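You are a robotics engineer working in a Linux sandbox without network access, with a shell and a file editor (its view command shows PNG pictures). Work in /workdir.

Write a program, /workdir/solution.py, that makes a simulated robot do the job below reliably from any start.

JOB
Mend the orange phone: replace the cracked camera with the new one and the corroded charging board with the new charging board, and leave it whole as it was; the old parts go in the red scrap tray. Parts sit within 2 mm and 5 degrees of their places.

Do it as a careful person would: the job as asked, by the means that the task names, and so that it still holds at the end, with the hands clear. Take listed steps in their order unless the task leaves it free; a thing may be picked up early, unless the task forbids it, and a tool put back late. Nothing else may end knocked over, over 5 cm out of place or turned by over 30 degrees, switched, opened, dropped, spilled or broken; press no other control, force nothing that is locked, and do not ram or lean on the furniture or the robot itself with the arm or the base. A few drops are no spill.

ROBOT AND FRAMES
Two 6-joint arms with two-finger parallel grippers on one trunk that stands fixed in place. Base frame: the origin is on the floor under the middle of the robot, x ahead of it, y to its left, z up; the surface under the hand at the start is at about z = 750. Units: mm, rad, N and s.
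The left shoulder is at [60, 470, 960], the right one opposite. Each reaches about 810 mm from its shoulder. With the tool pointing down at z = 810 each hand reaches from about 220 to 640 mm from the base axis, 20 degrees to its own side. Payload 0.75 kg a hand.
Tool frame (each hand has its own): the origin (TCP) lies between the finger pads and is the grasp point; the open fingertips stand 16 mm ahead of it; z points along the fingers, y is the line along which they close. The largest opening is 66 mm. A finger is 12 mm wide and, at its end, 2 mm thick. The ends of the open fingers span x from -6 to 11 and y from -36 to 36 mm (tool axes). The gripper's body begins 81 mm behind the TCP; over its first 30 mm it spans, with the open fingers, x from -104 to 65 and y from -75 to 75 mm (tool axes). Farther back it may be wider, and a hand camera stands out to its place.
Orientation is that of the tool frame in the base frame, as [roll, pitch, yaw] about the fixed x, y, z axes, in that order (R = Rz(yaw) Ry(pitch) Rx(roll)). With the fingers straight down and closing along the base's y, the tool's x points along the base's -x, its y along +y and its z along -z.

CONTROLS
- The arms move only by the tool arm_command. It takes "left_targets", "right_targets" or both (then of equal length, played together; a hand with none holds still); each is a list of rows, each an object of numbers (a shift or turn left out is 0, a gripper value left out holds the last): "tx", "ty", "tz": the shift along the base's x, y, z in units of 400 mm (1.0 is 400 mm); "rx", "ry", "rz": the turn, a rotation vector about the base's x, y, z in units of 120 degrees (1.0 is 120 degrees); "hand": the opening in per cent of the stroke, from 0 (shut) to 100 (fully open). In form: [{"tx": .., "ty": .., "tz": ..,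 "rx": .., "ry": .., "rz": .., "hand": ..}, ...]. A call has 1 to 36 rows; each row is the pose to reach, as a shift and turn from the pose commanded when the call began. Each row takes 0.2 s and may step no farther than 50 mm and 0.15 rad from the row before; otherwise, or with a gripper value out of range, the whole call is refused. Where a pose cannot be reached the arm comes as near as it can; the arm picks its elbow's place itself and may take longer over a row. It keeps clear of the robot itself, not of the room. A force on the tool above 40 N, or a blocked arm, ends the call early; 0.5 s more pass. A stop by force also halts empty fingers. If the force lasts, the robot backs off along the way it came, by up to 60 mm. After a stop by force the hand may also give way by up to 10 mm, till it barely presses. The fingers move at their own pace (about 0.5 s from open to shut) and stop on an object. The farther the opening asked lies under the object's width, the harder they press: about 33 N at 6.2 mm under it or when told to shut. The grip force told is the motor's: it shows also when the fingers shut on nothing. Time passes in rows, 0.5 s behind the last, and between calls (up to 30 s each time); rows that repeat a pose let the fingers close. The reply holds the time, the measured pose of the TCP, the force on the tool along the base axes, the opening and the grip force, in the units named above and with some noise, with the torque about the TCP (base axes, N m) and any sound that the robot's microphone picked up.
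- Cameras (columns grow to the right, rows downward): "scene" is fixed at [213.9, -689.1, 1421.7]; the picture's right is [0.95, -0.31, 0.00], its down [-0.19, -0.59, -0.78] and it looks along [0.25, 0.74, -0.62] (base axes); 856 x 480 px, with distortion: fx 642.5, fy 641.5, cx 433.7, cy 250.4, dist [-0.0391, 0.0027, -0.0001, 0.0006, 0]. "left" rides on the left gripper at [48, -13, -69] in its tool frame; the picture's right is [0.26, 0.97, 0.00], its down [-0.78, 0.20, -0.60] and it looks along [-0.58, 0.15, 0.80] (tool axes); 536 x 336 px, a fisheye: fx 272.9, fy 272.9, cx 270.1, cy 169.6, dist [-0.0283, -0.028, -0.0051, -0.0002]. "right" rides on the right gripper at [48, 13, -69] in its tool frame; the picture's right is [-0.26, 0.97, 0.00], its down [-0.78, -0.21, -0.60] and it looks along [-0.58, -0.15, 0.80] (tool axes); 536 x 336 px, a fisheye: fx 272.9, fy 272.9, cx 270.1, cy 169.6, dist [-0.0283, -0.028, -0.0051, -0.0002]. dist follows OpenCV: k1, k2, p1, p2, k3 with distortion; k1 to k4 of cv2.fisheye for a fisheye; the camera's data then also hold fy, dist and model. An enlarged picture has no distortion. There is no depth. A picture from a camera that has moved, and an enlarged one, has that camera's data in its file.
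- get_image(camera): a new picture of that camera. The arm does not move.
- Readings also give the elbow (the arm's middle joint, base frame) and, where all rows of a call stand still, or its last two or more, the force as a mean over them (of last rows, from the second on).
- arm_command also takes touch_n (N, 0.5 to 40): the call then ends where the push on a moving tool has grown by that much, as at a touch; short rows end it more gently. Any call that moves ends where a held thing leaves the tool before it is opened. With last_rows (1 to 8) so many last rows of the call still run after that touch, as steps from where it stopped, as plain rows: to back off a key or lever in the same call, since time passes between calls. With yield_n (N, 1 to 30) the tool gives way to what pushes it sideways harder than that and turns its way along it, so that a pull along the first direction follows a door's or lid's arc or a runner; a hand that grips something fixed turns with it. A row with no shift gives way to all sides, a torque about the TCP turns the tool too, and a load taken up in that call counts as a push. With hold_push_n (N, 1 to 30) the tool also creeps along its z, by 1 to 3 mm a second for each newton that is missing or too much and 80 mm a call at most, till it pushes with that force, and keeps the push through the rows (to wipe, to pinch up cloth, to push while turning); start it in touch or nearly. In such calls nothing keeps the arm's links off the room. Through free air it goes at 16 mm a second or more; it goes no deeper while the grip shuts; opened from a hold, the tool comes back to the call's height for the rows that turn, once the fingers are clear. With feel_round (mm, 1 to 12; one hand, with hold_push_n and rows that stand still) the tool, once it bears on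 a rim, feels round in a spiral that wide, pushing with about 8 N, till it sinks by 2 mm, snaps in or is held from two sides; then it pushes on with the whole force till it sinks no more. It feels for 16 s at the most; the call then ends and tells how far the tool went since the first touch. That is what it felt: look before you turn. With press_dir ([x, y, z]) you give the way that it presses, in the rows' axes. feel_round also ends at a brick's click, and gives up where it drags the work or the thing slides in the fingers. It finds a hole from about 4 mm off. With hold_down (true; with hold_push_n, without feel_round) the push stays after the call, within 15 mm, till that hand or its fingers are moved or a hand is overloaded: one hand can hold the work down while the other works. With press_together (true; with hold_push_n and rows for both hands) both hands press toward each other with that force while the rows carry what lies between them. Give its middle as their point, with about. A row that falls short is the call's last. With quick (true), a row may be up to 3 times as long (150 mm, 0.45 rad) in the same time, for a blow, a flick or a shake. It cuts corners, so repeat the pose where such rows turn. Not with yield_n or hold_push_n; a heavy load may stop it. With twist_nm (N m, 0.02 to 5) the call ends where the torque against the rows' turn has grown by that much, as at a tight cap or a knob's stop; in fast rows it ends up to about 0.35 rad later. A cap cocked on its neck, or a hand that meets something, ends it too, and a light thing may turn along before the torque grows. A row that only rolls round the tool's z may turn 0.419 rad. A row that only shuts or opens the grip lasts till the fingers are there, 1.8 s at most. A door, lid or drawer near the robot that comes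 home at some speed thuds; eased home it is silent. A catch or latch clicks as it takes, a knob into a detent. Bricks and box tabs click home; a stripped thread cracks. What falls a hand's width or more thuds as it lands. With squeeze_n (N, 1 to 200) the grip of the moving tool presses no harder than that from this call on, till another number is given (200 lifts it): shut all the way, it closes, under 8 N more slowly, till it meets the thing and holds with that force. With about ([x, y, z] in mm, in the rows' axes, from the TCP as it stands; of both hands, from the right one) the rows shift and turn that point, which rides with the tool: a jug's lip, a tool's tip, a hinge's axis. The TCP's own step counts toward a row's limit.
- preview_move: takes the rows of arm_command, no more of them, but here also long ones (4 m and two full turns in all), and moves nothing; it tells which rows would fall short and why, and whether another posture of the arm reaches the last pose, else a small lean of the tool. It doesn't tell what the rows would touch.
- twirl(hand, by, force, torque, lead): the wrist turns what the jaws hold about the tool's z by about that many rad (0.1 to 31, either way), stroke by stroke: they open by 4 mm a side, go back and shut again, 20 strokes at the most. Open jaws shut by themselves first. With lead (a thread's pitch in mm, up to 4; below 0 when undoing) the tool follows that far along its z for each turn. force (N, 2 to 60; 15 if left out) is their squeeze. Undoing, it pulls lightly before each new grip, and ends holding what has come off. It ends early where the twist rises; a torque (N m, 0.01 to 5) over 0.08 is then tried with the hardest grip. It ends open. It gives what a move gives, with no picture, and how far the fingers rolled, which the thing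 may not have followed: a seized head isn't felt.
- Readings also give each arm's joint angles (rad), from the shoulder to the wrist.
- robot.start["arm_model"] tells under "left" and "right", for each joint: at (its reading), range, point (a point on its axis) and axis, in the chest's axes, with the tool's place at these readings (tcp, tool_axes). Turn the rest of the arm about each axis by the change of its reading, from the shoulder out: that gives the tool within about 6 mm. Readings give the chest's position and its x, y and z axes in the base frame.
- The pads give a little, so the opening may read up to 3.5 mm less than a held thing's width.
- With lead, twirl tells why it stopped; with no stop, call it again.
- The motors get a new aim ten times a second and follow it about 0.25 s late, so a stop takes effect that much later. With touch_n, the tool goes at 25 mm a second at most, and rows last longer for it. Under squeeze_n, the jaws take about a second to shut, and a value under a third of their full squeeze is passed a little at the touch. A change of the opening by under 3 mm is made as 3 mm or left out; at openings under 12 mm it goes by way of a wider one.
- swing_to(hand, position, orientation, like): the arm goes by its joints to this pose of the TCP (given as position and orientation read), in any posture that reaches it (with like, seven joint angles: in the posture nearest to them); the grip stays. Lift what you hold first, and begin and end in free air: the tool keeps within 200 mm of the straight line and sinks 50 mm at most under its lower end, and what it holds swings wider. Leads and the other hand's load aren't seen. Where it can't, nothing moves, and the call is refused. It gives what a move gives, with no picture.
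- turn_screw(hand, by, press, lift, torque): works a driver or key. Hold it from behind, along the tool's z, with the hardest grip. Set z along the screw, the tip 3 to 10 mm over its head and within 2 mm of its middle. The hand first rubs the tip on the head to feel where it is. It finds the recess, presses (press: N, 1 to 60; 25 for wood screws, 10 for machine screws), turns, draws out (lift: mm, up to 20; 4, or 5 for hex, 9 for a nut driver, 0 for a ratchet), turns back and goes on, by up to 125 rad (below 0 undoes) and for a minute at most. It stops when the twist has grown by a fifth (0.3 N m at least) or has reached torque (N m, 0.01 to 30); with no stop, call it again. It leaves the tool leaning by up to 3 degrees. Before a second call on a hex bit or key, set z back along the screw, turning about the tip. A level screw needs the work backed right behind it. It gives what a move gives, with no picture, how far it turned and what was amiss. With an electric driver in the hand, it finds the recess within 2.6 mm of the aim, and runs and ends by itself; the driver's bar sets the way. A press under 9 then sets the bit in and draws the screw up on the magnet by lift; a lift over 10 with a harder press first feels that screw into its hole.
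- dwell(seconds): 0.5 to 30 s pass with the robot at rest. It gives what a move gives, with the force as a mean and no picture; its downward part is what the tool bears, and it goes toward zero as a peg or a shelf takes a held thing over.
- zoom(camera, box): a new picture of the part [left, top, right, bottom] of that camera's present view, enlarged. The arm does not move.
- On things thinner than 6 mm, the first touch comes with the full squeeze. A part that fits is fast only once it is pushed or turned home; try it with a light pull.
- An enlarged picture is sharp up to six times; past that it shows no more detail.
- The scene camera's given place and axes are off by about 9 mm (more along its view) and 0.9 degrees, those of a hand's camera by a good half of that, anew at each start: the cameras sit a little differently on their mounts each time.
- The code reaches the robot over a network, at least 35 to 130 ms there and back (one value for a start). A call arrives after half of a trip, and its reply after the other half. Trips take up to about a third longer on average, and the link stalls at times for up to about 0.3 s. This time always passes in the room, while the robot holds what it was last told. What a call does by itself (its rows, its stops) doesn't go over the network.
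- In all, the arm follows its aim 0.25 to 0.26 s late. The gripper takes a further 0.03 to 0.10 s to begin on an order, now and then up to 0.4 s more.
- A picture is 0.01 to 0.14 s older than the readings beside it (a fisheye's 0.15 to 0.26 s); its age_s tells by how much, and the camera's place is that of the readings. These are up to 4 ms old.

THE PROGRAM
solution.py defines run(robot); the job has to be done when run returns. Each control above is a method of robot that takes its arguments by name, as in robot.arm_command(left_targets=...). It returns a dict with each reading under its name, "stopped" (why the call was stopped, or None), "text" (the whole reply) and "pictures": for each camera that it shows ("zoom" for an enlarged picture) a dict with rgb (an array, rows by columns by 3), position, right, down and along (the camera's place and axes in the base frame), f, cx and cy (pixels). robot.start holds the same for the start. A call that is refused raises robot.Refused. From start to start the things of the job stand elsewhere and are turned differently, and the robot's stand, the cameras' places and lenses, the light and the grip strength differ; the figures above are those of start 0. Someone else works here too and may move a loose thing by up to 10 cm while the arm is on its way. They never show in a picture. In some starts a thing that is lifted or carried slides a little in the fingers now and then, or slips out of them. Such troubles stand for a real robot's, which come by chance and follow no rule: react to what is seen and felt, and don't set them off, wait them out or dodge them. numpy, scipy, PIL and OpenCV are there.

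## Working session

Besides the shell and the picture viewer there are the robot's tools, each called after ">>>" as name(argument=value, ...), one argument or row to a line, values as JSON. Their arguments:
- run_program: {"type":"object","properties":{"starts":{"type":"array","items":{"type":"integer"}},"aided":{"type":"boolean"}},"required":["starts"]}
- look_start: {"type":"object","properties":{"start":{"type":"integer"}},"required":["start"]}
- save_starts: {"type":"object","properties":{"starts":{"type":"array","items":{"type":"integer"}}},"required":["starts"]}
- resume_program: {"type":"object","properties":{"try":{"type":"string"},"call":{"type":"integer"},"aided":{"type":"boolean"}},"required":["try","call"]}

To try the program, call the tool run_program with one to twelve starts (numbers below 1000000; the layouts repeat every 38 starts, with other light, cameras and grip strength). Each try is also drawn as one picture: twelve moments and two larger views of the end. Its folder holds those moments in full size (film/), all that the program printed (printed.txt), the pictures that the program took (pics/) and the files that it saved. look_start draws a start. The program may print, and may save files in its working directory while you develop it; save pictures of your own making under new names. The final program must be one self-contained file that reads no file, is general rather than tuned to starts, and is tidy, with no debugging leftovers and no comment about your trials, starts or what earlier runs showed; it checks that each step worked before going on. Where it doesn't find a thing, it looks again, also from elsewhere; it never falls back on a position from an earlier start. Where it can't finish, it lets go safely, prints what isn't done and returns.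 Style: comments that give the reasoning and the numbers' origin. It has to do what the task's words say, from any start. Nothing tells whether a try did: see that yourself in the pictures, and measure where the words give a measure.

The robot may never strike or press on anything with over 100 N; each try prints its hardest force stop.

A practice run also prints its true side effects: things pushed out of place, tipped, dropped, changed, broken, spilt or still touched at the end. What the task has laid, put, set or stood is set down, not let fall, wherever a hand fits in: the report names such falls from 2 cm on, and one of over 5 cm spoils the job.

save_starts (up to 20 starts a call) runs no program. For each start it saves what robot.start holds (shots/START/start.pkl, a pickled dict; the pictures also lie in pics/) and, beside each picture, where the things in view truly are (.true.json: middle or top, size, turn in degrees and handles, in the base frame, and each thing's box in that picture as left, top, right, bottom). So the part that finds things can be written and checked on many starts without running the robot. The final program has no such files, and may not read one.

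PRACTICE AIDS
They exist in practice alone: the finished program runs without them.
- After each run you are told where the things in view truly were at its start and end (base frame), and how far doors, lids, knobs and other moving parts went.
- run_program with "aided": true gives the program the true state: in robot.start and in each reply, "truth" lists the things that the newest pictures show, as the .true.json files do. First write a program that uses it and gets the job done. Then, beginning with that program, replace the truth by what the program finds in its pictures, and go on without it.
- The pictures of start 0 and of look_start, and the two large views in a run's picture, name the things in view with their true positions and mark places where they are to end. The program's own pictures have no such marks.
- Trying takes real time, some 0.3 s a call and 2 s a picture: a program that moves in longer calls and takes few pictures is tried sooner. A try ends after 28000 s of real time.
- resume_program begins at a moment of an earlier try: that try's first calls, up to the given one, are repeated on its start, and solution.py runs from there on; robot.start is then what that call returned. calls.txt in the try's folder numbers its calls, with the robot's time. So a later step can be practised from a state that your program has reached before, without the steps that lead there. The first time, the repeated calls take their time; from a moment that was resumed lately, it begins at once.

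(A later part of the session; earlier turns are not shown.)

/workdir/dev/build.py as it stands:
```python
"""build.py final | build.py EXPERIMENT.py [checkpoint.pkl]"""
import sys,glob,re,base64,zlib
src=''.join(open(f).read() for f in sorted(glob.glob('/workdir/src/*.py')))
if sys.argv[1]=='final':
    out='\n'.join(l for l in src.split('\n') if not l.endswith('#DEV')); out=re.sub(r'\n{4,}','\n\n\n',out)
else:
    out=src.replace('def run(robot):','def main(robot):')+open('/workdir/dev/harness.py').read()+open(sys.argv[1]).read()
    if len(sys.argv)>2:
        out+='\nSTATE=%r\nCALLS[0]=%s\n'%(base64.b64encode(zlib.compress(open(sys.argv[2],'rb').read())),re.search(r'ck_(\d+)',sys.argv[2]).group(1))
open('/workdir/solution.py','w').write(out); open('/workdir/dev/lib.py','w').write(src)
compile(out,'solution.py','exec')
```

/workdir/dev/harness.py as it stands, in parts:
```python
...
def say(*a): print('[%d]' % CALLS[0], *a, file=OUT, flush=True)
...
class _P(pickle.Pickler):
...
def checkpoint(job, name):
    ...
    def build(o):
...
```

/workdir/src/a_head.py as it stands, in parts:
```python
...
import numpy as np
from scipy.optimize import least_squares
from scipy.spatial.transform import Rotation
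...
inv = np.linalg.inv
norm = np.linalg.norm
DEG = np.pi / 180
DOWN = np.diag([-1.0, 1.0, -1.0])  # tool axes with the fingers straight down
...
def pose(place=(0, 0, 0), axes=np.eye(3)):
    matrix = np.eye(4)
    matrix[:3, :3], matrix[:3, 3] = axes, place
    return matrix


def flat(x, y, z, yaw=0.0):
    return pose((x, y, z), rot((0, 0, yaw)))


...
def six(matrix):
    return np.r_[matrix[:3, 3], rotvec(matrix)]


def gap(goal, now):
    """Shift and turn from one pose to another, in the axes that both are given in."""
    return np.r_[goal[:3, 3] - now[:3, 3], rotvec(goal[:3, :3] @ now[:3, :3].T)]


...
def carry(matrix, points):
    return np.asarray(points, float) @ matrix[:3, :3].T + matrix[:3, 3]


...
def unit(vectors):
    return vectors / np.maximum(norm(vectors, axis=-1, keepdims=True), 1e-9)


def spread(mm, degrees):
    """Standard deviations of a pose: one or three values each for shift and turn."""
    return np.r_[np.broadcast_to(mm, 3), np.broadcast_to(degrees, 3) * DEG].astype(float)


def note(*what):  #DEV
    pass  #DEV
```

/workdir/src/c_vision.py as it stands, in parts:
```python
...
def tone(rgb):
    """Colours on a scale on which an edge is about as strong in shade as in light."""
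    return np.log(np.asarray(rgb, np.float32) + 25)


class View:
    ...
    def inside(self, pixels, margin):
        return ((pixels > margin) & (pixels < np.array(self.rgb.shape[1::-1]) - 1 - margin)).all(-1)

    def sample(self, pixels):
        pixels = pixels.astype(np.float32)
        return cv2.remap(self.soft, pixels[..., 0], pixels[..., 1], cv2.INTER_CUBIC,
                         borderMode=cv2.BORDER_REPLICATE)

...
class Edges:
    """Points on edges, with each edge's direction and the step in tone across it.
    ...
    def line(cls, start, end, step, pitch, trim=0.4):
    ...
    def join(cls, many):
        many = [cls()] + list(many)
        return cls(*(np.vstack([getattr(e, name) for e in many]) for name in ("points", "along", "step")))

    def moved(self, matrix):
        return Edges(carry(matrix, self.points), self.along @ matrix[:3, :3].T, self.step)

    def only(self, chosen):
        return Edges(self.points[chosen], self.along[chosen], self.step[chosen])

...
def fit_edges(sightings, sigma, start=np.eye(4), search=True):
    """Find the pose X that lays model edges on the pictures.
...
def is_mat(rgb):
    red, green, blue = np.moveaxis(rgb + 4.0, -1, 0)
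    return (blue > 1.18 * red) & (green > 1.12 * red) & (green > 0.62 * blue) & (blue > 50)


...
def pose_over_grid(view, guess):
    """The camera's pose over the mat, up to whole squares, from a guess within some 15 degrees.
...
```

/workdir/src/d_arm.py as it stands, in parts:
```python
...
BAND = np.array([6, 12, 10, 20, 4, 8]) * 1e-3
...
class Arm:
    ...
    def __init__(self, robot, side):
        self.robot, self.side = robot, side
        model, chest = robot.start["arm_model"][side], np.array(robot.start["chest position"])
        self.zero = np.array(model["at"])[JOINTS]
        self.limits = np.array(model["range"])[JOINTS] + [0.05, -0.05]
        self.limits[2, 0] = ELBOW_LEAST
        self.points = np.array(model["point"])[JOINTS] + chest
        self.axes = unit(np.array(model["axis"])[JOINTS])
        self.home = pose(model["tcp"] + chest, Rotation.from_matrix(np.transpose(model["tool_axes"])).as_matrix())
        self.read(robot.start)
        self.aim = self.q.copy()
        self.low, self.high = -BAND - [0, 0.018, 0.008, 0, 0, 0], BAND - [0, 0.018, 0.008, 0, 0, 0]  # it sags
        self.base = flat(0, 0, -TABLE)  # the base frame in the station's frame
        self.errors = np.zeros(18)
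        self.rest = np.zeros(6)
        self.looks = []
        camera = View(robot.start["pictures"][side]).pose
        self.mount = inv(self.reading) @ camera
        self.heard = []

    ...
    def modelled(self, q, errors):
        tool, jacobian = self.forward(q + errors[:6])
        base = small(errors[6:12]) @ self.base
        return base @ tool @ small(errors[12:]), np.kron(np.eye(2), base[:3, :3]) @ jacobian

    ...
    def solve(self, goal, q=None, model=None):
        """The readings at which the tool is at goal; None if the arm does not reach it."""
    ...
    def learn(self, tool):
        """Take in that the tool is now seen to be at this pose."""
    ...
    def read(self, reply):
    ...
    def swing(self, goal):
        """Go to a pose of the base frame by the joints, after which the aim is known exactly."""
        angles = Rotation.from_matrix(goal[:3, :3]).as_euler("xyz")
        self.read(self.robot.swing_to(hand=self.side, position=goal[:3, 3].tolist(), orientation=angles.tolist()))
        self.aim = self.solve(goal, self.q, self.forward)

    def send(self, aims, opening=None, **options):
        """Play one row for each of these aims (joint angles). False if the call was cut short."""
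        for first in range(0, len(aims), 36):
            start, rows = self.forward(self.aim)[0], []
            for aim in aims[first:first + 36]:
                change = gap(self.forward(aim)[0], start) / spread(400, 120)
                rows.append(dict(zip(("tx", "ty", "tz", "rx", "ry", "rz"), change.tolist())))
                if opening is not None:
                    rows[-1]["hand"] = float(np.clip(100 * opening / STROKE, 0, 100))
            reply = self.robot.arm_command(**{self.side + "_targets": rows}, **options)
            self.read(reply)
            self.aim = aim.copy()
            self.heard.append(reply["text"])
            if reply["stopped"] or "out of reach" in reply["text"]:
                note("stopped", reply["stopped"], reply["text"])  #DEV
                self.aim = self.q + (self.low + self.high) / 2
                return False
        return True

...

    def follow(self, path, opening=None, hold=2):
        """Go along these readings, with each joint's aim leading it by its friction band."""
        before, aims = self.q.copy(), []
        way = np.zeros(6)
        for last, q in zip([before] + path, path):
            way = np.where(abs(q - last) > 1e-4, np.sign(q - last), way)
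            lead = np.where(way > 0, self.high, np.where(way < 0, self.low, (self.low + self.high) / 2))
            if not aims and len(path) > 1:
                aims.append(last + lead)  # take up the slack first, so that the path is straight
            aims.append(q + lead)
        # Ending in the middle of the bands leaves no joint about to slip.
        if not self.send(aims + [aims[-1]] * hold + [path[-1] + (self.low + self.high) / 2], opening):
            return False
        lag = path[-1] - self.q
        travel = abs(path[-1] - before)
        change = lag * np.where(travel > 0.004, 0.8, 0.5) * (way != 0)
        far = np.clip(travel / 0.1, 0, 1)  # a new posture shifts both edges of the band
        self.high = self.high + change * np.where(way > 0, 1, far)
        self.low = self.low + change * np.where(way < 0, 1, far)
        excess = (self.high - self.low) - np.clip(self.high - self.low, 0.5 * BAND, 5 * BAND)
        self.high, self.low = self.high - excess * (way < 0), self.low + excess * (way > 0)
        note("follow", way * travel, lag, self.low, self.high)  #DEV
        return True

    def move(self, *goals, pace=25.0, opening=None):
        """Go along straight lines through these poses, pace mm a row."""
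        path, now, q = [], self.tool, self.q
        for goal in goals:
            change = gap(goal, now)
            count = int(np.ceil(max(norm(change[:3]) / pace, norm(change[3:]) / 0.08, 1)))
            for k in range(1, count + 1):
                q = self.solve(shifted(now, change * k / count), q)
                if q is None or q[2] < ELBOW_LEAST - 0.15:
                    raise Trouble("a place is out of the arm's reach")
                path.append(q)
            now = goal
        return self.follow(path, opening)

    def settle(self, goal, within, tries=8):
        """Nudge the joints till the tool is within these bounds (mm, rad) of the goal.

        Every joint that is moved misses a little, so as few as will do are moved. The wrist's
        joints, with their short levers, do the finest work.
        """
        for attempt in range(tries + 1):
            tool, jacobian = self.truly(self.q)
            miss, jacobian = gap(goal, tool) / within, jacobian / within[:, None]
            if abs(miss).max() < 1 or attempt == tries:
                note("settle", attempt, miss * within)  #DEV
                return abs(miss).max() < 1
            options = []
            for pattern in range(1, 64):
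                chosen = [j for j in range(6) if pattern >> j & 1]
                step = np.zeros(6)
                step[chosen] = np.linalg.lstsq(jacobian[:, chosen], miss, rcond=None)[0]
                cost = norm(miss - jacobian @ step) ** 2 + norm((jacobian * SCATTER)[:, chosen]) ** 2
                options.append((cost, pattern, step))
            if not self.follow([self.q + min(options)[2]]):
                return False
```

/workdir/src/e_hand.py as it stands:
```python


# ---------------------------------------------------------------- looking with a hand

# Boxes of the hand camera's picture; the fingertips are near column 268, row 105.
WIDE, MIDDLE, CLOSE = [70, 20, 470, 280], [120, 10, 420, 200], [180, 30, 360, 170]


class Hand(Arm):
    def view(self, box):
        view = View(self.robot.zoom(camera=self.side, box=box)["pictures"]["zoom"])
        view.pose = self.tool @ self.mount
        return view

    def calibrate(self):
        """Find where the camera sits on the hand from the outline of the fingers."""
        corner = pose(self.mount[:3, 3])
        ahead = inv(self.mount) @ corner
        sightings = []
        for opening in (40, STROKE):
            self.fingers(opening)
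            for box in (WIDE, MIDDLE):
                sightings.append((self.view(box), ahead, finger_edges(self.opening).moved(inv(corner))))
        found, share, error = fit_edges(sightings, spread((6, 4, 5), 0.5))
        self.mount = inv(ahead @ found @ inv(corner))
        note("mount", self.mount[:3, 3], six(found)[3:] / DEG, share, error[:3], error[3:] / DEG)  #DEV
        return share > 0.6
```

View /workdir/pics/t.png

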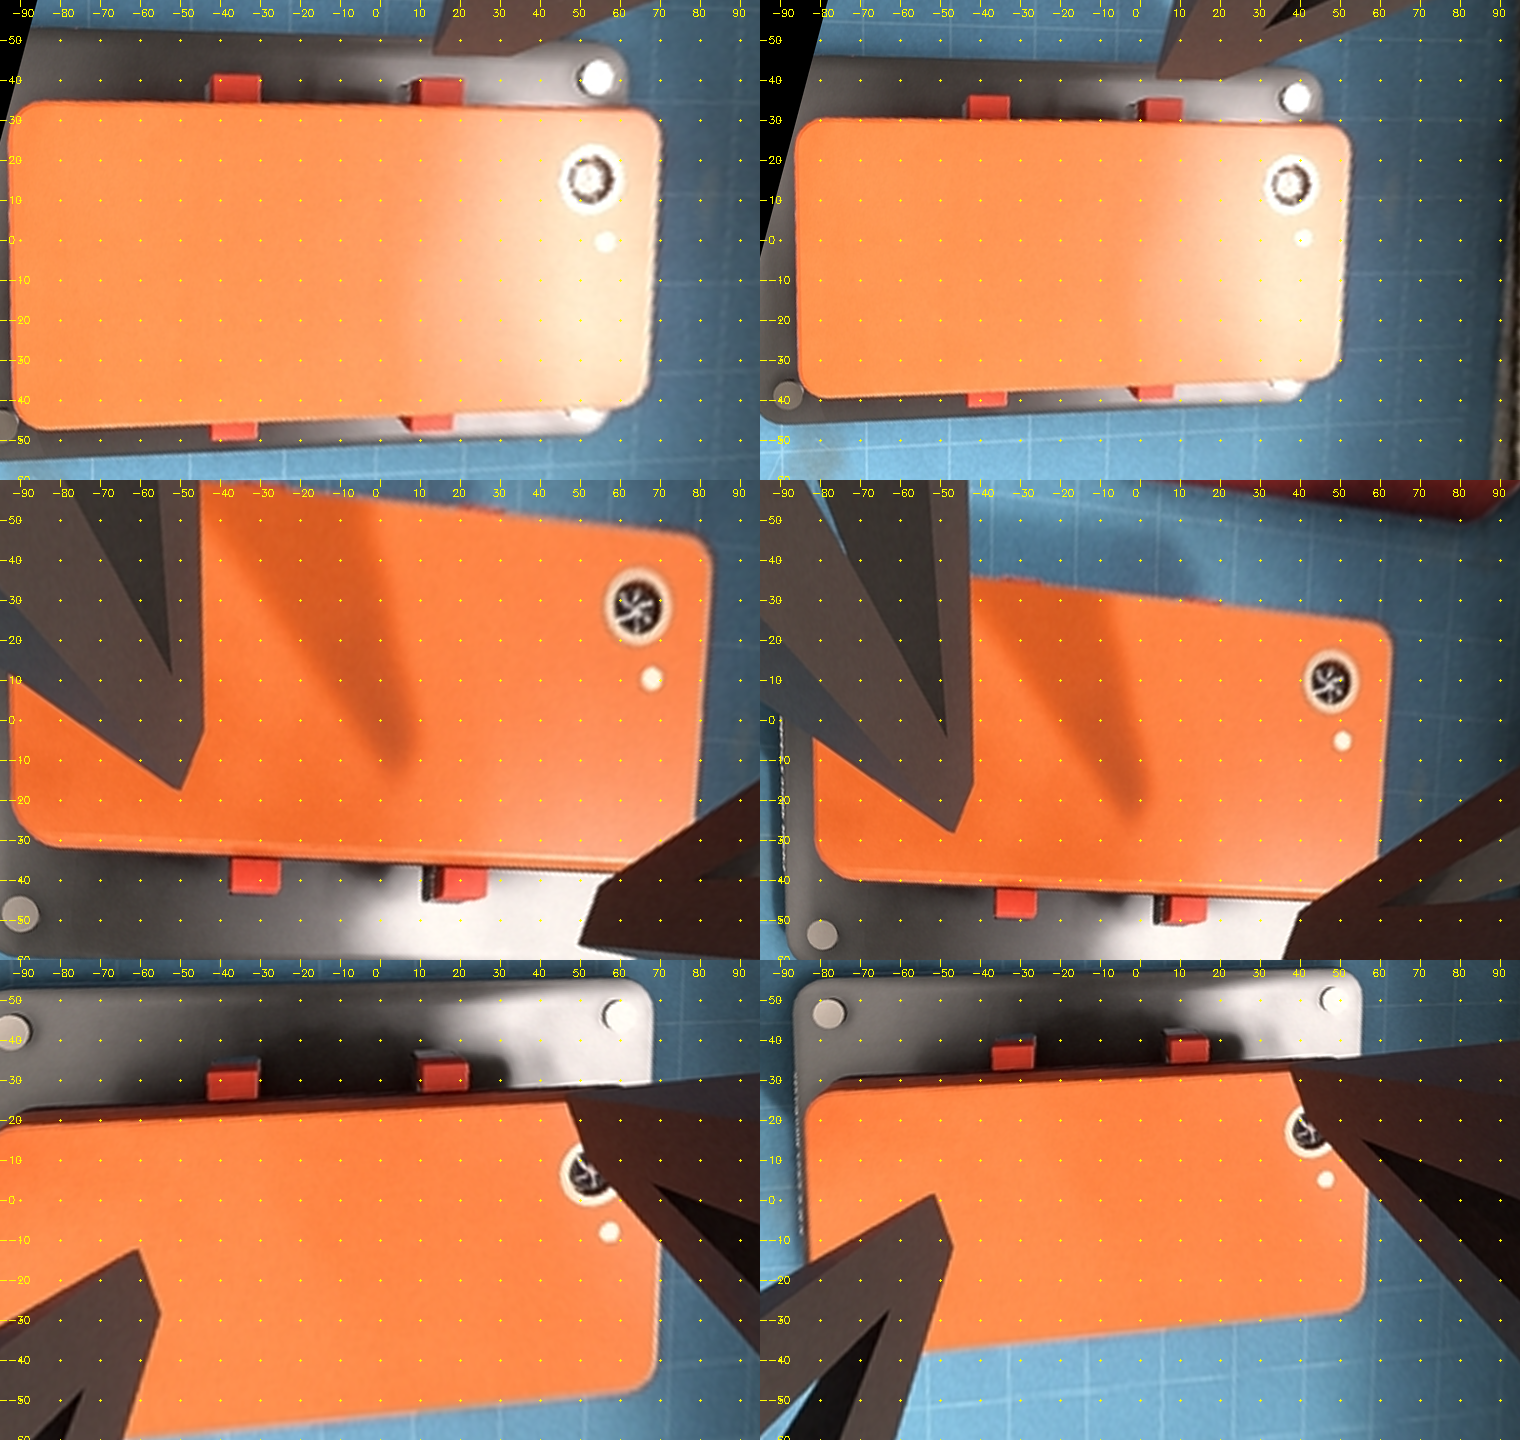

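```bash
cd /workdir; cat > src/c_wshapes.py <<'E'


# ---------------------------------------------------------------- solid models

def ring(x0, x1, y0, y1, z, radius=0.0):
    """The corners of a level rectangle, rounded by the radius."""
    if not radius:
        return np.array([(x1, y1, z), (x0, y1, z), (x0, y0, z), (x1, y0, z)], float)
    centres = ring(x0 + radius, x1 - radius, y0 + radius, y1 - radius, z)
    angles = (np.arange(4)[:, None] + np.linspace(0, 1, 5)) * np.pi / 2
    corners = (centres[:, None] + radius * np.stack([np.cos(angles), np.sin(angles), 0 * angles], -1)).reshape(-1, 3)
    return corners[norm(corners - np.roll(corners, 1, 0), axis=1) > 1e-6]


def block(x, y, z, colour, radius=0.0):
    """An upright block between these bounds."""
    return ring(*x, *y, z[0], radius), ring(*x, *y, z[1], radius), colour


def disc(x, y, radius, z, colour):
    return block((x - radius, x + radius), (y - radius, y + radius), z, colour, radius)


class Shape:
    """A rigid thing made of convex blocks, each a lower ring, an upper ring and a colour.

    A block without a colour only hides what lies behind it.
    """

    def __init__(self, name, *blocks, pitch=1.0):
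        self.name = name
        planes, colours, edges = [], [], []
        for low, high, colour in blocks:
            planes.append(np.unique(ConvexHull(np.vstack([low, high])).equations.round(6), axis=0))
            colours += [colour or (np.nan,) * 3] * len(planes[-1])
            if colour is None:
                continue
            lines = [line for rim in (low, high) for line in zip(rim, np.roll(rim, 1, 0))]
            if len(low) == 4:
                lines += zip(low, high)
            edges += [Edges.line(a, b, (0, 0, 0), pitch) for a, b in lines if norm(a - b) > 0.5]
        self.ends = np.cumsum([len(p) for p in planes])
        self.planes, self.colours, self.edges = np.vstack(planes), np.array(colours, float), Edges.join(edges)
        self.corners = np.vstack([rim for b in blocks for rim in b[:2]])

    def cast(self, origin, rays):
        """How far along each ray this thing is met, and on which of its planes."""
        toward = rays @ self.planes[:, :3].T
        toward[toward == 0] = 1e-12
        meets = -(self.planes[:, :3] @ origin + self.planes[:, 3]) / toward
        entries, exits = np.where(toward < 0, meets, -np.inf), np.where(toward > 0, meets, np.inf)
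        depth, plane = np.full(len(rays), np.inf), np.zeros(len(rays), int)
        for first, end in zip([0, *self.ends], self.ends):
            entry = entries[:, first:end].max(1)
            nearer = (entry > 0) & (entry < exits[:, first:end].min(1)) & (entry < depth)
            depth[nearer], plane[nearer] = entry[nearer], first + entries[nearer, first:end].argmax(1)
        return depth, plane


def cast(view, scene, pixels):
    """What the models (shape, pose) put at these pixels: depth, colour and the face's normal."""
    rays = view.rays(pixels) @ view.pose[:3, :3].T
    depth = view.pose[2, 3] / np.maximum(-rays[:, 2], 1e-3)
    colour, normal = np.tile(MAT, (len(rays), 1)).astype(float), np.tile([0.0, 0, 1], (len(rays), 1))
    for shape, place in scene:
        corners = carry(inv(view.pose) @ place, shape.corners)
        outline = view.pixels(corners)
        near = np.flatnonzero(((pixels > outline.min(0)) & (pixels < outline.max(0))).all(1) | (corners[:, 2].min() < 1))
        meets, plane = shape.cast(carry(inv(place), view.pose[:3, 3]), rays[near] @ place[:3, :3])
        nearer = meets < depth[near]
        near, plane = near[nearer], plane[nearer]
        depth[near], colour[near] = meets[nearer], shape.colours[plane]
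        normal[near] = shape.planes[plane, :3] @ place[:3, :3].T
    return depth, colour, normal


def seen_edges(view, scene, edges):
    """Of these edges (station's frame), those that show in the view, with their steps in tone."""
    points = carry(inv(view.pose), edges.points)
    pixels = view.pixels(points)
    chosen = view.inside(pixels, 5) & (points[:, 2] > 20)
    edges, points, pixels = edges.only(chosen), points[chosen], pixels[chosen]
    along = unit(view.pixels(points + 0.01 * edges.along @ view.pose[:3, :3]) - pixels)
    across = np.c_[-along[:, 1], along[:, 0]]
    depth, colour, normal = (a.reshape(3, len(edges), *a.shape[1:]) for a in
                             cast(view, scene, np.vstack([pixels - 1.5 * across, pixels, pixels + 1.5 * across])))
    chosen = (depth[1] > points[:, 2] - 0.15) & np.isfinite(colour).all((0, 2))
    thin = np.isnan(edges.step[:, 0])
    # Side faces get about half the light of top faces, but that varies; so a step between faces
    # of one colour, or of nearly the same tone, may have either sign.
    shaded = tone(colour * (0.55 + 0.45 * np.clip(normal[..., 2:], 0, 1)))
    step = shaded[2] - shaded[0]
    creased = (normal[0] * normal[2]).sum(1) < 0.8
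    chosen &= np.where(thin, (colour == MAT).all((0, 2)), creased | (norm(step, axis=1) > 0.15))
    step[creased & (norm(step, axis=1) < 0.6)] = 0
    step[thin] = np.nan
    chosen[thin] &= is_mat(view.sample(pixels[thin][None])[0]) if thin.any() else False
    return Edges(edges.points, edges.along, step).only(chosen)
E
cat > src/c_xmodel.py <<'E'


# ---------------------------------------------------------------- what the things look like

GRID = 25.0  # the mat's squares
GRID_PHASE = (-2.5, 12.4)
STROKE = 66.0
TIP = 16.0  # the fingertips' place along the tool's z
MAT, ORANGE, DARK, GREY, RED, WHITE = (90, 160, 205), (255, 130, 55), (35, 35, 38), (85, 85, 85), (215, 55, 45), (240, 230, 215)


def finger_edges(opening):
    """The fingers' outline as the hand camera sees it: tip, far side and back, by triangulation."""
    edges = []
    for side in (-1, 1):
        def point(x, y, z):
            return x, side * (opening / 2 + y), z
        lines = [(point(8.16, 0, TIP), point(-1.94, 0, TIP)),
                 (point(-1.94, 0, TIP), point(-14.73, 3.55, -20)),
                 (point(12.69, 15.1, -10), point(8.16, 1.28, TIP))]
        edges += [Edges.line(*line[::-side], (-1, -1, -1), pitch) for line, pitch in zip(lines, (0.4, 1.0, 1.0))]
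    return Edges.join(edges)


def finger_shape(opening):
    """What the fingers hide, with a little to spare."""
    blocks = []
    for side in (-1, 1):
        low, high = ring(-2.6, 8.9, -0.6, 2.2, TIP + 0.6), ring(-29.5, 23, 6.5, 45, -58)
        blocks.append([(rim + [0, opening / 2, 0]) * [1, side, 1] for rim in (low, high)] + [None])
    return Shape("fingers", *blocks)


def grid_edges(middle, half):
    lines = []
    for k in (0, 1):
        first = GRID_PHASE[k] + GRID * np.ceil((middle[k] - half - GRID_PHASE[k]) / GRID)
        for place in np.arange(first, middle[k] + half, GRID):
            ends = np.array([[place, middle[1 - k] - half, 0], [place, middle[1 - k] + half, 0]])
            lines.append(Edges.line(*(ends[:, [1, 0, 2]] if k else ends), [np.nan] * 3, 4.0))
    return Edges.join(lines)


HOLDER = Shape("holder", block((-85, 85), (-51, 51), (0, 8), None, 6),
               block((-67, 67), (-32, 32), (29.7, 34.6), DARK, 8),
               *(block((x - 5, x + 5), (-39, 39), (8, 33), None) for x in (-22, 22)))
BACK = Shape("back", block((-67, 67), (-32, 32), (34.6, 38.9), ORANGE, 8),
             (ring(-67, 67, -32, 32, 38.9, 8), ring(-66.4, 66.4, -31.4, 31.4, 39.5, 7.4), ORANGE),
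             disc(51, 17, 7, (39.5, 39.6), WHITE), disc(51, 17, 4.8, (39.6, 39.7), DARK))
E
git init -q 2>/dev/null; rm src/b_model.py; sed -i 's/^from scipy.optimize import least_squares/from scipy.optimize import least_squares\nfrom scipy.spatial import ConvexHull/' src/a_head.py
python3 - <<'E'
import re
s=open('/workdir/src/e_hand.py').read()
s+='''
    def scene(self, things):
        return things + [(finger_shape(self.opening), self.tool)]

    def locate(self, things, boxes=(WIDE,), sigma=(1.5, 0.5), fixed=None):
        """Look, and correct the tool's pose by the mat's grid and the things that stand fast."""
        views = [self.view(box) for box in boxes]
        for attempt in range(2):
            tool, scene = self.tool, self.scene(things)
            edges = Edges.join([grid_edges(tool[:2, 3], 110)] + [shape.edges.moved(place) for shape, place in fixed or things])
            sightings = [(view, inv(self.mount), seen_edges(view, scene, edges).moved(inv(tool))) for view in views]
            found, share, error = fit_edges(sightings, spread(*sigma), search=not attempt)
            note("located", tool[:3, 3], gap(tool @ inv(found), tool)[:3], six(found)[3:] / DEG, round(share, 2), error[:3])  #DEV
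            self.rest = gap(tool @ inv(found), self.modelled(self.q, self.errors)[0])
            for view in views:
                view.pose = self.tool @ self.mount
            if norm(found[:3, 3]) < 0.7:
                break
        self.learn(self.tool)
        for view in views:  #DEV
            note("view", view, self.tool, self.opening)  #DEV
        return views
'''
open('/workdir/src/e_hand.py','w').write(s)
s=open('/workdir/src/d_arm.py').read()
a=s.index("    def follow(self"); b=s.index("    def move(self")
s=s[:a]+'''    def follow(self, path, opening=None, hold=3):
        """Go along these readings, with each joint's aim leading it by its friction band."""
        before, aims = self.q.copy(), []
        way = np.zeros(6)
        for last, q in zip([before] + path, path):
            way = np.where(abs(q - last) > 1e-4, np.sign(q - last), way)
            lead = self.sag + way * BAND
            if not aims and len(path) > 1:
                aims.append(last + lead)  # take up the slack first, so that the path is straight
            aims.append(q + lead)
        if not self.send(aims + [aims[-1]] * hold, opening):
            return False
        lag = path[-1] - self.q
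        self.sag = self.sag + 0.7 * lag * (abs(path[-1] - before) > 0.01)
        note("follow", path[-1] - before, lag, self.sag)  #DEV
        return True

'''+s[b:]
s=s.replace("self.low, self.high = -BAND - [0, 0.018, 0.008, 0, 0, 0], BAND - [0, 0.018, 0.008, 0, 0, 0]  # it sags","self.sag = np.array([0, -0.020, -0.009, 0, 0, 0])  # the bands' middles, by the arm's weight")
s=s.replace("self.aim = self.q + (self.low + self.high) / 2","self.aim = self.q + self.sag")
a=s.index("    def settle(self")
s=s[:a]+'''    def shake_to(self, goal, sizes=(1.5, 1.2, 0.9, 0.6)):
        """Swing every joint's aim to and fro, less and less, so that it ends amid its band."""
        q = self.solve(goal)
        rows = [q + self.sag + sign * size * BAND for size, sign in zip(sizes, (1, -1) * 9) for _ in range(2)]
        if self.send(rows + [q + self.sag] * 3):
            note("shake", (q - self.q) * 1e3, gap(goal, self.tool)[:3])  #DEV
            self.sag = self.sag + 0.7 * (q - self.q)
'''
open('/workdir/src/d_arm.py','w').write(s)
E
cat > dev/common.py <<'E'
I4=np.eye(4)
def tr(r,name):
    return [(np.array(t['centre'])-C0,t['size'],t['yaw'],t['tilt'],t['foot_top_z']) for t in r.get('truth',[]) if t['name']==name]
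def begin(robot):
    global C0
    L=Hand(robot,'left'); A=Hand(robot,'right')
    L.swing(pose((300,300,1050),DOWN))
    A.swing(pose((400,-220,900),DOWN))
    A.calibrate()
    c=[t for t in robot.start['truth'] if t['name']=='phone back'][0]['centre']; C0=np.array([c[0],c[1],750.])
    A.base=flat(-c[0],-c[1],-750); PH=np.array(GRID_PHASE)
    v=A.view(WIDE); p=pose_over_grid(v,v.pose); p[:2,3]+=PH; p[:2,3]+=np.round((v.pose[:2,3]-p[:2,3])/25)*25
    A.learn(p@inv(A.mount))
    return L,A
E
cat > dev/x2.py <<'E'
def experiment(robot):
    L,A=begin(robot)
    T=[(HOLDER,I4),(BACK,I4)]
    A.move(pose((-20,-40,120),DOWN)); A.locate(T,sigma=(6,1.5))
    A.move(pose((0,0,95),DOWN)); A.locate(T,sigma=(3,1))
    A.move(pose((0,0,68),DOWN)); A.locate(T,sigma=(2,.7))
    rng=np.random.default_rng(0)
    for sizes in ((1.5,1.2,.9,.6),(1.8,1.6,1.4,1.2,1,.8,.6),(2.5,2,1.5,1)):
        say('sizes',sizes)
        for i in range(6):
            g=pose(np.array([0,0,68])+rng.normal(size=3)*(i%2),DOWN)
            A.shake_to(g,sizes)
        A.locate(T,(WIDE,MIDDLE))
    for i in range(8):
        A.send([A.aim]*3); say('hold',A.q*1e3%100,A.tool[:3,3])
    checkpoint(A,'above')
E
cat > /tmp/p.py <<'E'
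s=open('/workdir/dev/build.py').read()
s=s.replace("+open(sys.argv[1]).read()","+open('/workdir/dev/common.py').read()+open(sys.argv[1]).read()")
open('/workdir/dev/build.py','w').write(s)
E
python3 /tmp/p.py; python3 dev/build.py dev/x2.py; python3 -c "
import sys,time; sys.path.insert(0,'dev'); t=time.time(); import lib; print(time.time()-t, len(lib.BACK.edges), len(lib.HOLDER.planes))"
```

```text
0.3522658348083496 1536 56
```

>>> run_program(
  starts=[0,1],
  aided=true,
)

```text
start 0: the program ran to its end; ended at 55 s after 32 calls; force stops 0; side effects: none; picture: runs/007_start0/film.png
truly, at the start (base frame, mm): phone chassis middle [450.0, -94.0, 782.0], turned -90.0 degrees; new camera middle [401.0, 51.0, 764.0], turned -90.0 degrees; new charging board middle [339.0, 51.0, 763.0], turned -90.0 degrees; phone back middle [450.0, -94.0, 786.0], turned -90.0 degrees; red scrap tray top [520.0, 51.0, 754.0], turned -90.0 degrees; scrap tray middle [520.0, 51.0, 760.0], turned -90.0 degrees; cleaning caddy middle [450.0, 247.0, 761.0], turned -90.0 degrees; battery cell middle [325.0, -355.0, 763.0], turned -90.0 degrees; battery cell middle [325.0, -389.0, 763.0], turned -90.0 degrees; battery cell middle [325.0, -423.0, 763.0], turned -90.0 degrees; leaflet middle [707.0, -112.0, 883.0], turned -86.0 degrees; contact plate middle [440.0, -400.0, 762.0], turned -90.0 degrees; battery cell middle [325.0, -457.0, 763.0], turned -90.0 degrees
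truly, at the end (base frame, mm): phone chassis middle [450.0, -94.0, 782.0], turned -90.0 degrees; new camera middle [401.0, 51.0, 764.0], turned -90.0 degrees; new charging board middle [339.0, 51.0, 763.0], turned -90.0 degrees; mainboard cover middle [496.0, -94.0, 786.0], turned -90.0 degrees; phone back middle [450.0, -94.0, 786.0], turned -90.0 degrees; cracked camera middle [501.0, -77.0, 786.0], turned -90.0 degrees; red scrap tray top [520.0, 51.0, 754.0], turned -90.0 degrees; scrap tray middle [520.0, 51.0, 760.0], turned -90.0 degrees; leaflet middle [707.0, -112.0, 883.0], turned -86.0 degrees; battery cell middle [325.0, -355.0, 763.0], turned -90.0 degrees; contact plate middle [440.0, -400.0, 762.0], turned -90.0 degrees; cell spacer middle [545.0, -400.0, 760.0], turned -90.0 degrees; cleaning caddy middle [450.0, 247.0, 761.0], turned -90.0 degrees; polishing cloth middle [437.0, 539.0, 769.0], its own corners [[398.0, 539.0, 751.0], [456.0, 463.0, 751.0], [380.0, 564.0, 776.0], [455.0, 659.0, 751.0]], 23% lying open
EXC Refused('row 3 steps farther than a row can; nothing moved')

start 1: the program ran to its end; ended at 56 s after 32 calls; force stops 0; side effects: none; picture: runs/007_start1/film.png
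truly, at the start (base frame, mm): phone chassis middle [500.0, -144.0, 782.0], turned -90.0 degrees; new camera middle [451.0, 1.0, 764.0], turned -90.0 degrees; new charging board middle [389.0, 1.0, 763.0], turned -90.0 degrees; phone back middle [500.0, -144.0, 786.0], turned -90.0 degrees; red scrap tray top [565.0, -16.0, 754.0], turned 78.0 degrees; cleaning caddy middle [500.0, 197.0, 761.0], turned -90.0 degrees; scrap tray middle [565.0, -16.0, 760.0], turned 78.0 degrees; battery cell middle [375.0, -405.0, 763.0], turned -90.0 degrees; battery cell middle [375.0, -439.0, 763.0], turned -90.0 degrees; battery cell middle [375.0, -473.0, 763.0], turned -90.0 degrees
truly, at the end (base frame, mm): phone chassis middle [500.0, -144.0, 782.0], turned -90.0 degrees; new camera middle [451.0, 1.0, 764.0], turned -90.0 degrees; new charging board middle [389.0, 1.0, 763.0], turned -90.0 degrees; mainboard cover middle [546.0, -144.0, 786.0], turned -90.0 degrees; phone back middle [500.0, -144.0, 786.0], turned -90.0 degrees; cracked camera middle [551.0, -127.0, 786.0], turned -90.0 degrees; red scrap tray top [565.0, -16.0, 754.0], turned 78.0 degrees; scrap tray middle [565.0, -16.0, 760.0], turned 78.0 degrees; battery cell middle [375.0, -405.0, 763.0], turned -90.0 degrees; contact plate middle [490.0, -450.0, 762.0], turned -90.0 degrees; leaflet middle [829.0, -141.0, 883.0], turned -81.0 degrees; cell spacer middle [595.0, -450.0, 760.0], turned -90.0 degrees; cleaning caddy middle [500.0, 197.0, 761.0], turned -90.0 degrees; polishing cloth middle [487.0, 489.0, 769.0], its own corners [[447.0, 489.0, 751.0], [506.0, 413.0, 751.0], [430.0, 514.0, 776.0], [505.0, 609.0, 751.0]], 23% lying open
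EXC Refused('row 3 steps farther than a row can; nothing moved')
```

```bash
cd /workdir; head -45 runs/007_start0/out.txt; head -38 runs/007_start1/out.txt
```

```text
[8] mount [ 40.16  12.71 -70.72] [-0.33 -0.19  0.22] 0.9208333333333333 [0.14 0.19 0.11] [0.1  0.12 0.06]
[11] located [-22.92 -36.53 120.15] [-11.67  -1.73   0.93] [ 0.7   3.62 -1.44] 0.84 [0.38 0.3  0.13]
[11] located [-34.59 -38.26 121.09] [-0.08  0.05 -0.01] [-0.02  0.04 -0.  ] 0.84 [0.16 0.29 0.12]
[13] located [-0.   -0.3  95.11] [ 2.84 -3.1   1.06] [0.35 0.16 0.47] 0.7 [0.16 0.2  0.11]
[13] located [ 2.84 -3.4  96.18] [ 0.03 -0.03  0.01] [ 0.01 -0.02  0.01] 0.73 [0.16 0.19 0.11]
[15] located [ 4.18 -5.5  65.17] [ 0.21 -1.13 -0.14] [-0.08 -0.14 -0.09] 0.81 [0.12 0.09 0.08]
[15] located [ 4.38 -6.62 65.03] [ 0.01  0.   -0.  ] [ 0.   -0.01 -0.  ] 0.82 [0.12 0.09 0.08]
[15] sizes (1.5, 1.2, 0.9, 0.6)
[16] shake [ 1.33  0.04  1.23 16.63 -1.36  4.43] [-2.86  2.65 -0.48]
[17] shake [ 1.14 -1.71 -4.29 10.96 -0.07  2.35] [-0.83  2.96  2.01]
[18] shake [-2.16 -2.16  5.67 -4.44  3.07  0.65] [ 0.03 -2.82 -0.34]
[19] shake [ 2.35  1.05  3.67 -0.68  0.11  1.84] [-1.68 -0.07 -1.54]
[20] shake [-0.99  0.31  0.93  2.95 -7.72 -4.61] [ 0.78  0.87 -0.54]
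[21] shake [ 0.99 -1.92 -5.95  1.72  7.49  4.95] [-0.15  0.99  2.72]
[23] located [-0.58 -1.54 64.97] [ 0.15  0.26 -0.12] [ 0.18  0.11 -0.11] 0.81 [0.08 0.05 0.06]
[23] sizes (1.8, 1.6, 1.4, 1.2, 1, 0.8, 0.6)
[24] shake [-0.53  5.25 -1.7  -2.49 -4.1  -5.58] [ 0.91 -0.12 -2.38]
[25] shake [-0.1  -6.63  8.38 -2.91 -4.29 -0.27] [-0.05 -0.91  1.24]
[26] shake [ 0.69  3.77 -0.55 -5.16 -5.04  2.44] [ 0.87  0.06 -1.9 ]
[27] shake [-0.78  3.84 -6.58 -2.1   7.87 -2.98] [ 0.49 -0.7  -0.16]
[28] shake [ 1.81 -5.3   0.47  2.21  0.94  1.58] [-0.65  1.27  2.71]
[29] shake [-3.09  0.07 11.65 -1.92 -6.19 -4.33] [-0.17 -2.98 -3.29]
[31] located [ 0.71  3.19 71.64] [0.11 0.   0.11] [-0.08 -0.09  0.14] 0.81 [0.09 0.05 0.06]
[31] sizes (2.5, 2, 1.5, 1)
[31] Traceback (most recent call last):
  File "solution.py", line 772, in run
    try: experiment(robot)
         ~~~~~~~~~~^^^^^^^
  File "solution.py", line 802, in experiment
    A.shake_to(g,sizes)
    ~~~~~~~~~~^^^^^^^^^
  File "solution.py", line 656, in shake_to
    if self.send(rows + [q + self.sag] * 3):
       ~~~~~~~~~^^^^^^^^^^^^^^^^^^^^^^^^^^^
  File "solution.py", line 606, in send
    reply = self.robot.arm_command(**{self.side + "_targets": rows}, **options)
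  File "solution.py", line 720, in g
    r = f(**kw); CALLS[0] += 1
           ~~~~~~~~~~~~^^
Refused: row 3 steps farther than a row can; nothing moved

[8] mount [ 55.03  13.17 -74.12] [-0.04  0.39 -0.77] 0.9875 [0.19 0.23 0.17] [0.1  0.15 0.08]
[11] located [-18.73 -42.7  120.7 ] [-5.92 -3.37  1.34] [ 0.35  2.26 -1.14] 0.97 [0.17 0.38 0.14]
[11] located [-24.64 -46.07 122.04] [-1.16  0.11 -0.06] [-0.03  0.45  0.07] 0.91 [0.15 0.36 0.14]
[13] located [-4.78  6.5  93.07] [5.12 1.07 2.28] [ 0.31 -0.52  0.51] 0.95 [0.13 0.2  0.09]
[13] located [ 0.35  7.56 95.35] [ 0.03 -0.01  0.01] [ 0.01 -0.02  0.01] 0.95 [0.14 0.2  0.09]
[15] located [ 3.37 -3.81 67.13] [-1.36 -1.04 -1.02] [-0.05 -0.07 -0.13] 0.93 [0.08 0.11 0.08]
[15] located [ 2.02 -4.85 66.11] [0.01 0.01 0.02] [-0.   -0.02 -0.01] 0.94 [0.08 0.11 0.08]
[15] sizes (1.5, 1.2, 0.9, 0.6)
[16] shake [  1.71  -2.78  -4.1  -12.9    3.55   0.01] [ 1.68 -0.72  2.93]
[17] shake [ 1.53 -2.21 -0.5   0.5   0.55  2.81] [-0.3   0.95  1.35]
[18] shake [ 0.66 -1.67  7.16 -0.83 -2.76 -0.7 ] [-1.08 -0.56 -1.1 ]
[19] shake [  3.08   3.05 -12.92  -0.22  -0.77   2.04] [1.77 3.38 1.92]
[20] shake [-5.21 -5.03 10.85  1.22 -2.22 -5.19] [-0.   -3.3  -0.33]
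[21] shake [ 0.2  -5.94 -3.95 -2.55  7.52  1.66] [ 0.58 -0.08  4.47]
[23] located [-1.31 -0.47 63.22] [-0.2  -0.04  0.54] [ 0.1   0.2  -0.07] 0.93 [0.05 0.05 0.06]
[23] sizes (1.8, 1.6, 1.4, 1.2, 1, 0.8, 0.6)
[24] shake [ 0.62 10.47 -3.35 -4.41  5.31 -2.44] [-0.82 -1.28 -4.66]
[25] shake [ -0.57  11.97 -11.6    0.32  -4.72  -1.06] [ 2.21  1.38 -3.37]
[26] shake [ -0.99 -10.56   1.66   0.37   4.74   0.68] [ 0.28 -0.41  5.36]
[27] shake [  1.59   1.81  17.37   2.04 -11.77   1.04] [-2.93 -0.55 -6.01]
[28] shake [-0.22 -5.89 -5.43 -4.34  1.74 -0.04] [2.17 0.41 4.82]
[29] shake [ 2.64 -1.25 10.97  1.45 -1.7   5.72] [-3.07 -0.11 -2.43]
[31] located [ 3.61  0.32 70.78] [ 0.45 -0.04 -0.17] [-0.02  0.07  0.07] 0.94 [0.06 0.05 0.06]
[31] sizes (2.5, 2, 1.5, 1)
[31] Traceback (most recent call last):
  File "solution.py", line 772, in run
    try: experiment(robot)
         ~~~~~~~~~~^^^^^^^
  File "solution.py", line 802, in experiment
    A.shake_to(g,sizes)
    ~~~~~~~~~~^^^^^^^^^
  File "solution.py", line 656, in shake_to
    if self.send(rows + [q + self.sag] * 3):
       ~~~~~~~~~^^^^^^^^^^^^^^^^^^^^^^^^^^^
  File "solution.py", line 606, in send
    reply = self.robot.arm_command(**{self.side + "_targets": rows}, **options)
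  File "solution.py", line 720, in g
    r = f(**kw); CALLS[0] += 1
```

```bash
cd /workdir; cat > dev/x3.py <<'E'
def experiment(robot):
    L,A=begin(robot)
    A.move(pose((-20,-40,120),DOWN)); A.move(pose((0,0,90),DOWN))
    q0=A.q.copy(); p0=A.tool
    way=np.array([1,1,-1,1,1,1.])
    def rep(tag): say(tag,((A.q-q0)*1e3).round(1),gap(A.tool,p0)[:3],A.force)
    for name,back,n in (('mid',.015,5),('fast',.015,1),('slow',.015,20),('short',.005,5)):
        for i in range(7):
            a0=q0+A.sag-way*(BAND+back); a1=q0+A.sag+way*BAND; a00=q0+A.sag+way*(BAND-back)
            A.send([a0]*3+[a00+(a1-a00)*(k+1)/n for k in range(n)]+[a1]*2); rep(name)
            if i>4:
                A.send([a1]); rep('  hold'); A.send([a1]*10); rep('  hold')
E
python3 dev/build.py dev/x3.py
```

```text
(no output)
```

>>> run_program(
  starts=[0,1],
  aided=true,
)

```text
start 0: the program ran to its end; ended at 125 s after 55 calls; force stops 0; side effects: none; picture: runs/008_start0/film.png
truly, at the start (base frame, mm): phone chassis middle [450.0, -94.0, 782.0], turned -90.0 degrees; new camera middle [401.0, 51.0, 764.0], turned -90.0 degrees; new charging board middle [339.0, 51.0, 763.0], turned -90.0 degrees; phone back middle [450.0, -94.0, 786.0], turned -90.0 degrees; red scrap tray top [520.0, 51.0, 754.0], turned -90.0 degrees; scrap tray middle [520.0, 51.0, 760.0], turned -90.0 degrees; cleaning caddy middle [450.0, 247.0, 761.0], turned -90.0 degrees; battery cell middle [325.0, -355.0, 763.0], turned -90.0 degrees; battery cell middle [325.0, -389.0, 763.0], turned -90.0 degrees; battery cell middle [325.0, -423.0, 763.0], turned -90.0 degrees; leaflet middle [707.0, -112.0, 883.0], turned -86.0 degrees; contact plate middle [440.0, -400.0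, 762.0], turned -90.0 degrees; battery cell middle [325.0, -457.0, 763.0], turned -90.0 degrees
truly, at the end (base frame, mm): phone chassis middle [450.0, -94.0, 782.0], turned -90.0 degrees; new camera middle [401.0, 51.0, 764.0], turned -90.0 degrees; new charging board middle [339.0, 51.0, 763.0], turned -90.0 degrees; phone back middle [450.0, -94.0, 786.0], turned -90.0 degrees; cracked camera middle [501.0, -77.0, 786.0], turned -90.0 degrees; red scrap tray top [520.0, 51.0, 754.0], turned -90.0 degrees; scrap tray middle [520.0, 51.0, 760.0], turned -90.0 degrees; leaflet middle [707.0, -112.0, 883.0], turned -86.0 degrees; battery cell middle [325.0, -355.0, 763.0], turned -90.0 degrees; contact plate middle [440.0, -400.0, 762.0], turned -90.0 degrees; battery cell middle [325.0, -389.0, 763.0], turned -90.0 degrees; cell spacer middle [545.0, -400.0, 760.0], turned -90.0 degrees; cleaning caddy middle [450.0, 247.0, 761.0], turned -90.0 degrees; battery cell middle [325.0, -423.0, 763.0], turned -90.0 degrees; battery cell middle [325.0, -457.0, 763.0], turned -90.0 degrees; polishing cloth middle [437.0, 539.0, 769.0], its own corners [[398.0, 539.0, 751.0], [456.0, 463.0, 751.0], [380.0, 564.0, 776.0], [455.0, 659.0, 751.0]], 23% lying open

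start 1: the program ran to its end; ended at 126 s after 55 calls; force stops 0; side effects: none; picture: runs/008_start1/film.png
truly, at the start (base frame, mm): phone chassis middle [500.0, -144.0, 782.0], turned -90.0 degrees; new camera middle [451.0, 1.0, 764.0], turned -90.0 degrees; new charging board middle [389.0, 1.0, 763.0], turned -90.0 degrees; phone back middle [500.0, -144.0, 786.0], turned -90.0 degrees; red scrap tray top [565.0, -16.0, 754.0], turned 78.0 degrees; cleaning caddy middle [500.0, 197.0, 761.0], turned -90.0 degrees; scrap tray middle [565.0, -16.0, 760.0], turned 78.0 degrees; battery cell middle [375.0, -405.0, 763.0], turned -90.0 degrees; battery cell middle [375.0, -439.0, 763.0], turned -90.0 degrees; battery cell middle [375.0, -473.0, 763.0], turned -90.0 degrees
truly, at the end (base frame, mm): phone chassis middle [500.0, -144.0, 782.0], turned -90.0 degrees; new camera middle [451.0, 1.0, 764.0], turned -90.0 degrees; new charging board middle [389.0, 1.0, 763.0], turned -90.0 degrees; phone back middle [500.0, -144.0, 786.0], turned -90.0 degrees; cracked camera middle [551.0, -127.0, 786.0], turned -90.0 degrees; red scrap tray top [565.0, -16.0, 754.0], turned 78.0 degrees; scrap tray middle [565.0, -16.0, 760.0], turned 78.0 degrees; battery cell middle [375.0, -405.0, 763.0], turned -90.0 degrees; contact plate middle [490.0, -450.0, 762.0], turned -90.0 degrees; battery cell middle [375.0, -439.0, 763.0], turned -90.0 degrees; leaflet middle [829.0, -141.0, 883.0], turned -81.0 degrees; cell spacer middle [595.0, -450.0, 760.0], turned -90.0 degrees; cleaning caddy middle [500.0, 197.0, 761.0], turned -90.0 degrees; battery cell middle [375.0, -473.0, 763.0], turned -90.0 degrees; polishing cloth middle [487.0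, 489.0, 769.0], its own corners [[447.0, 489.0, 751.0], [506.0, 413.0, 751.0], [430.0, 514.0, 776.0], [505.0, 609.0, 751.0]], 23% lying open; battery cell middle [375.0, -507.0, 763.0], turned -90.0 degrees
```

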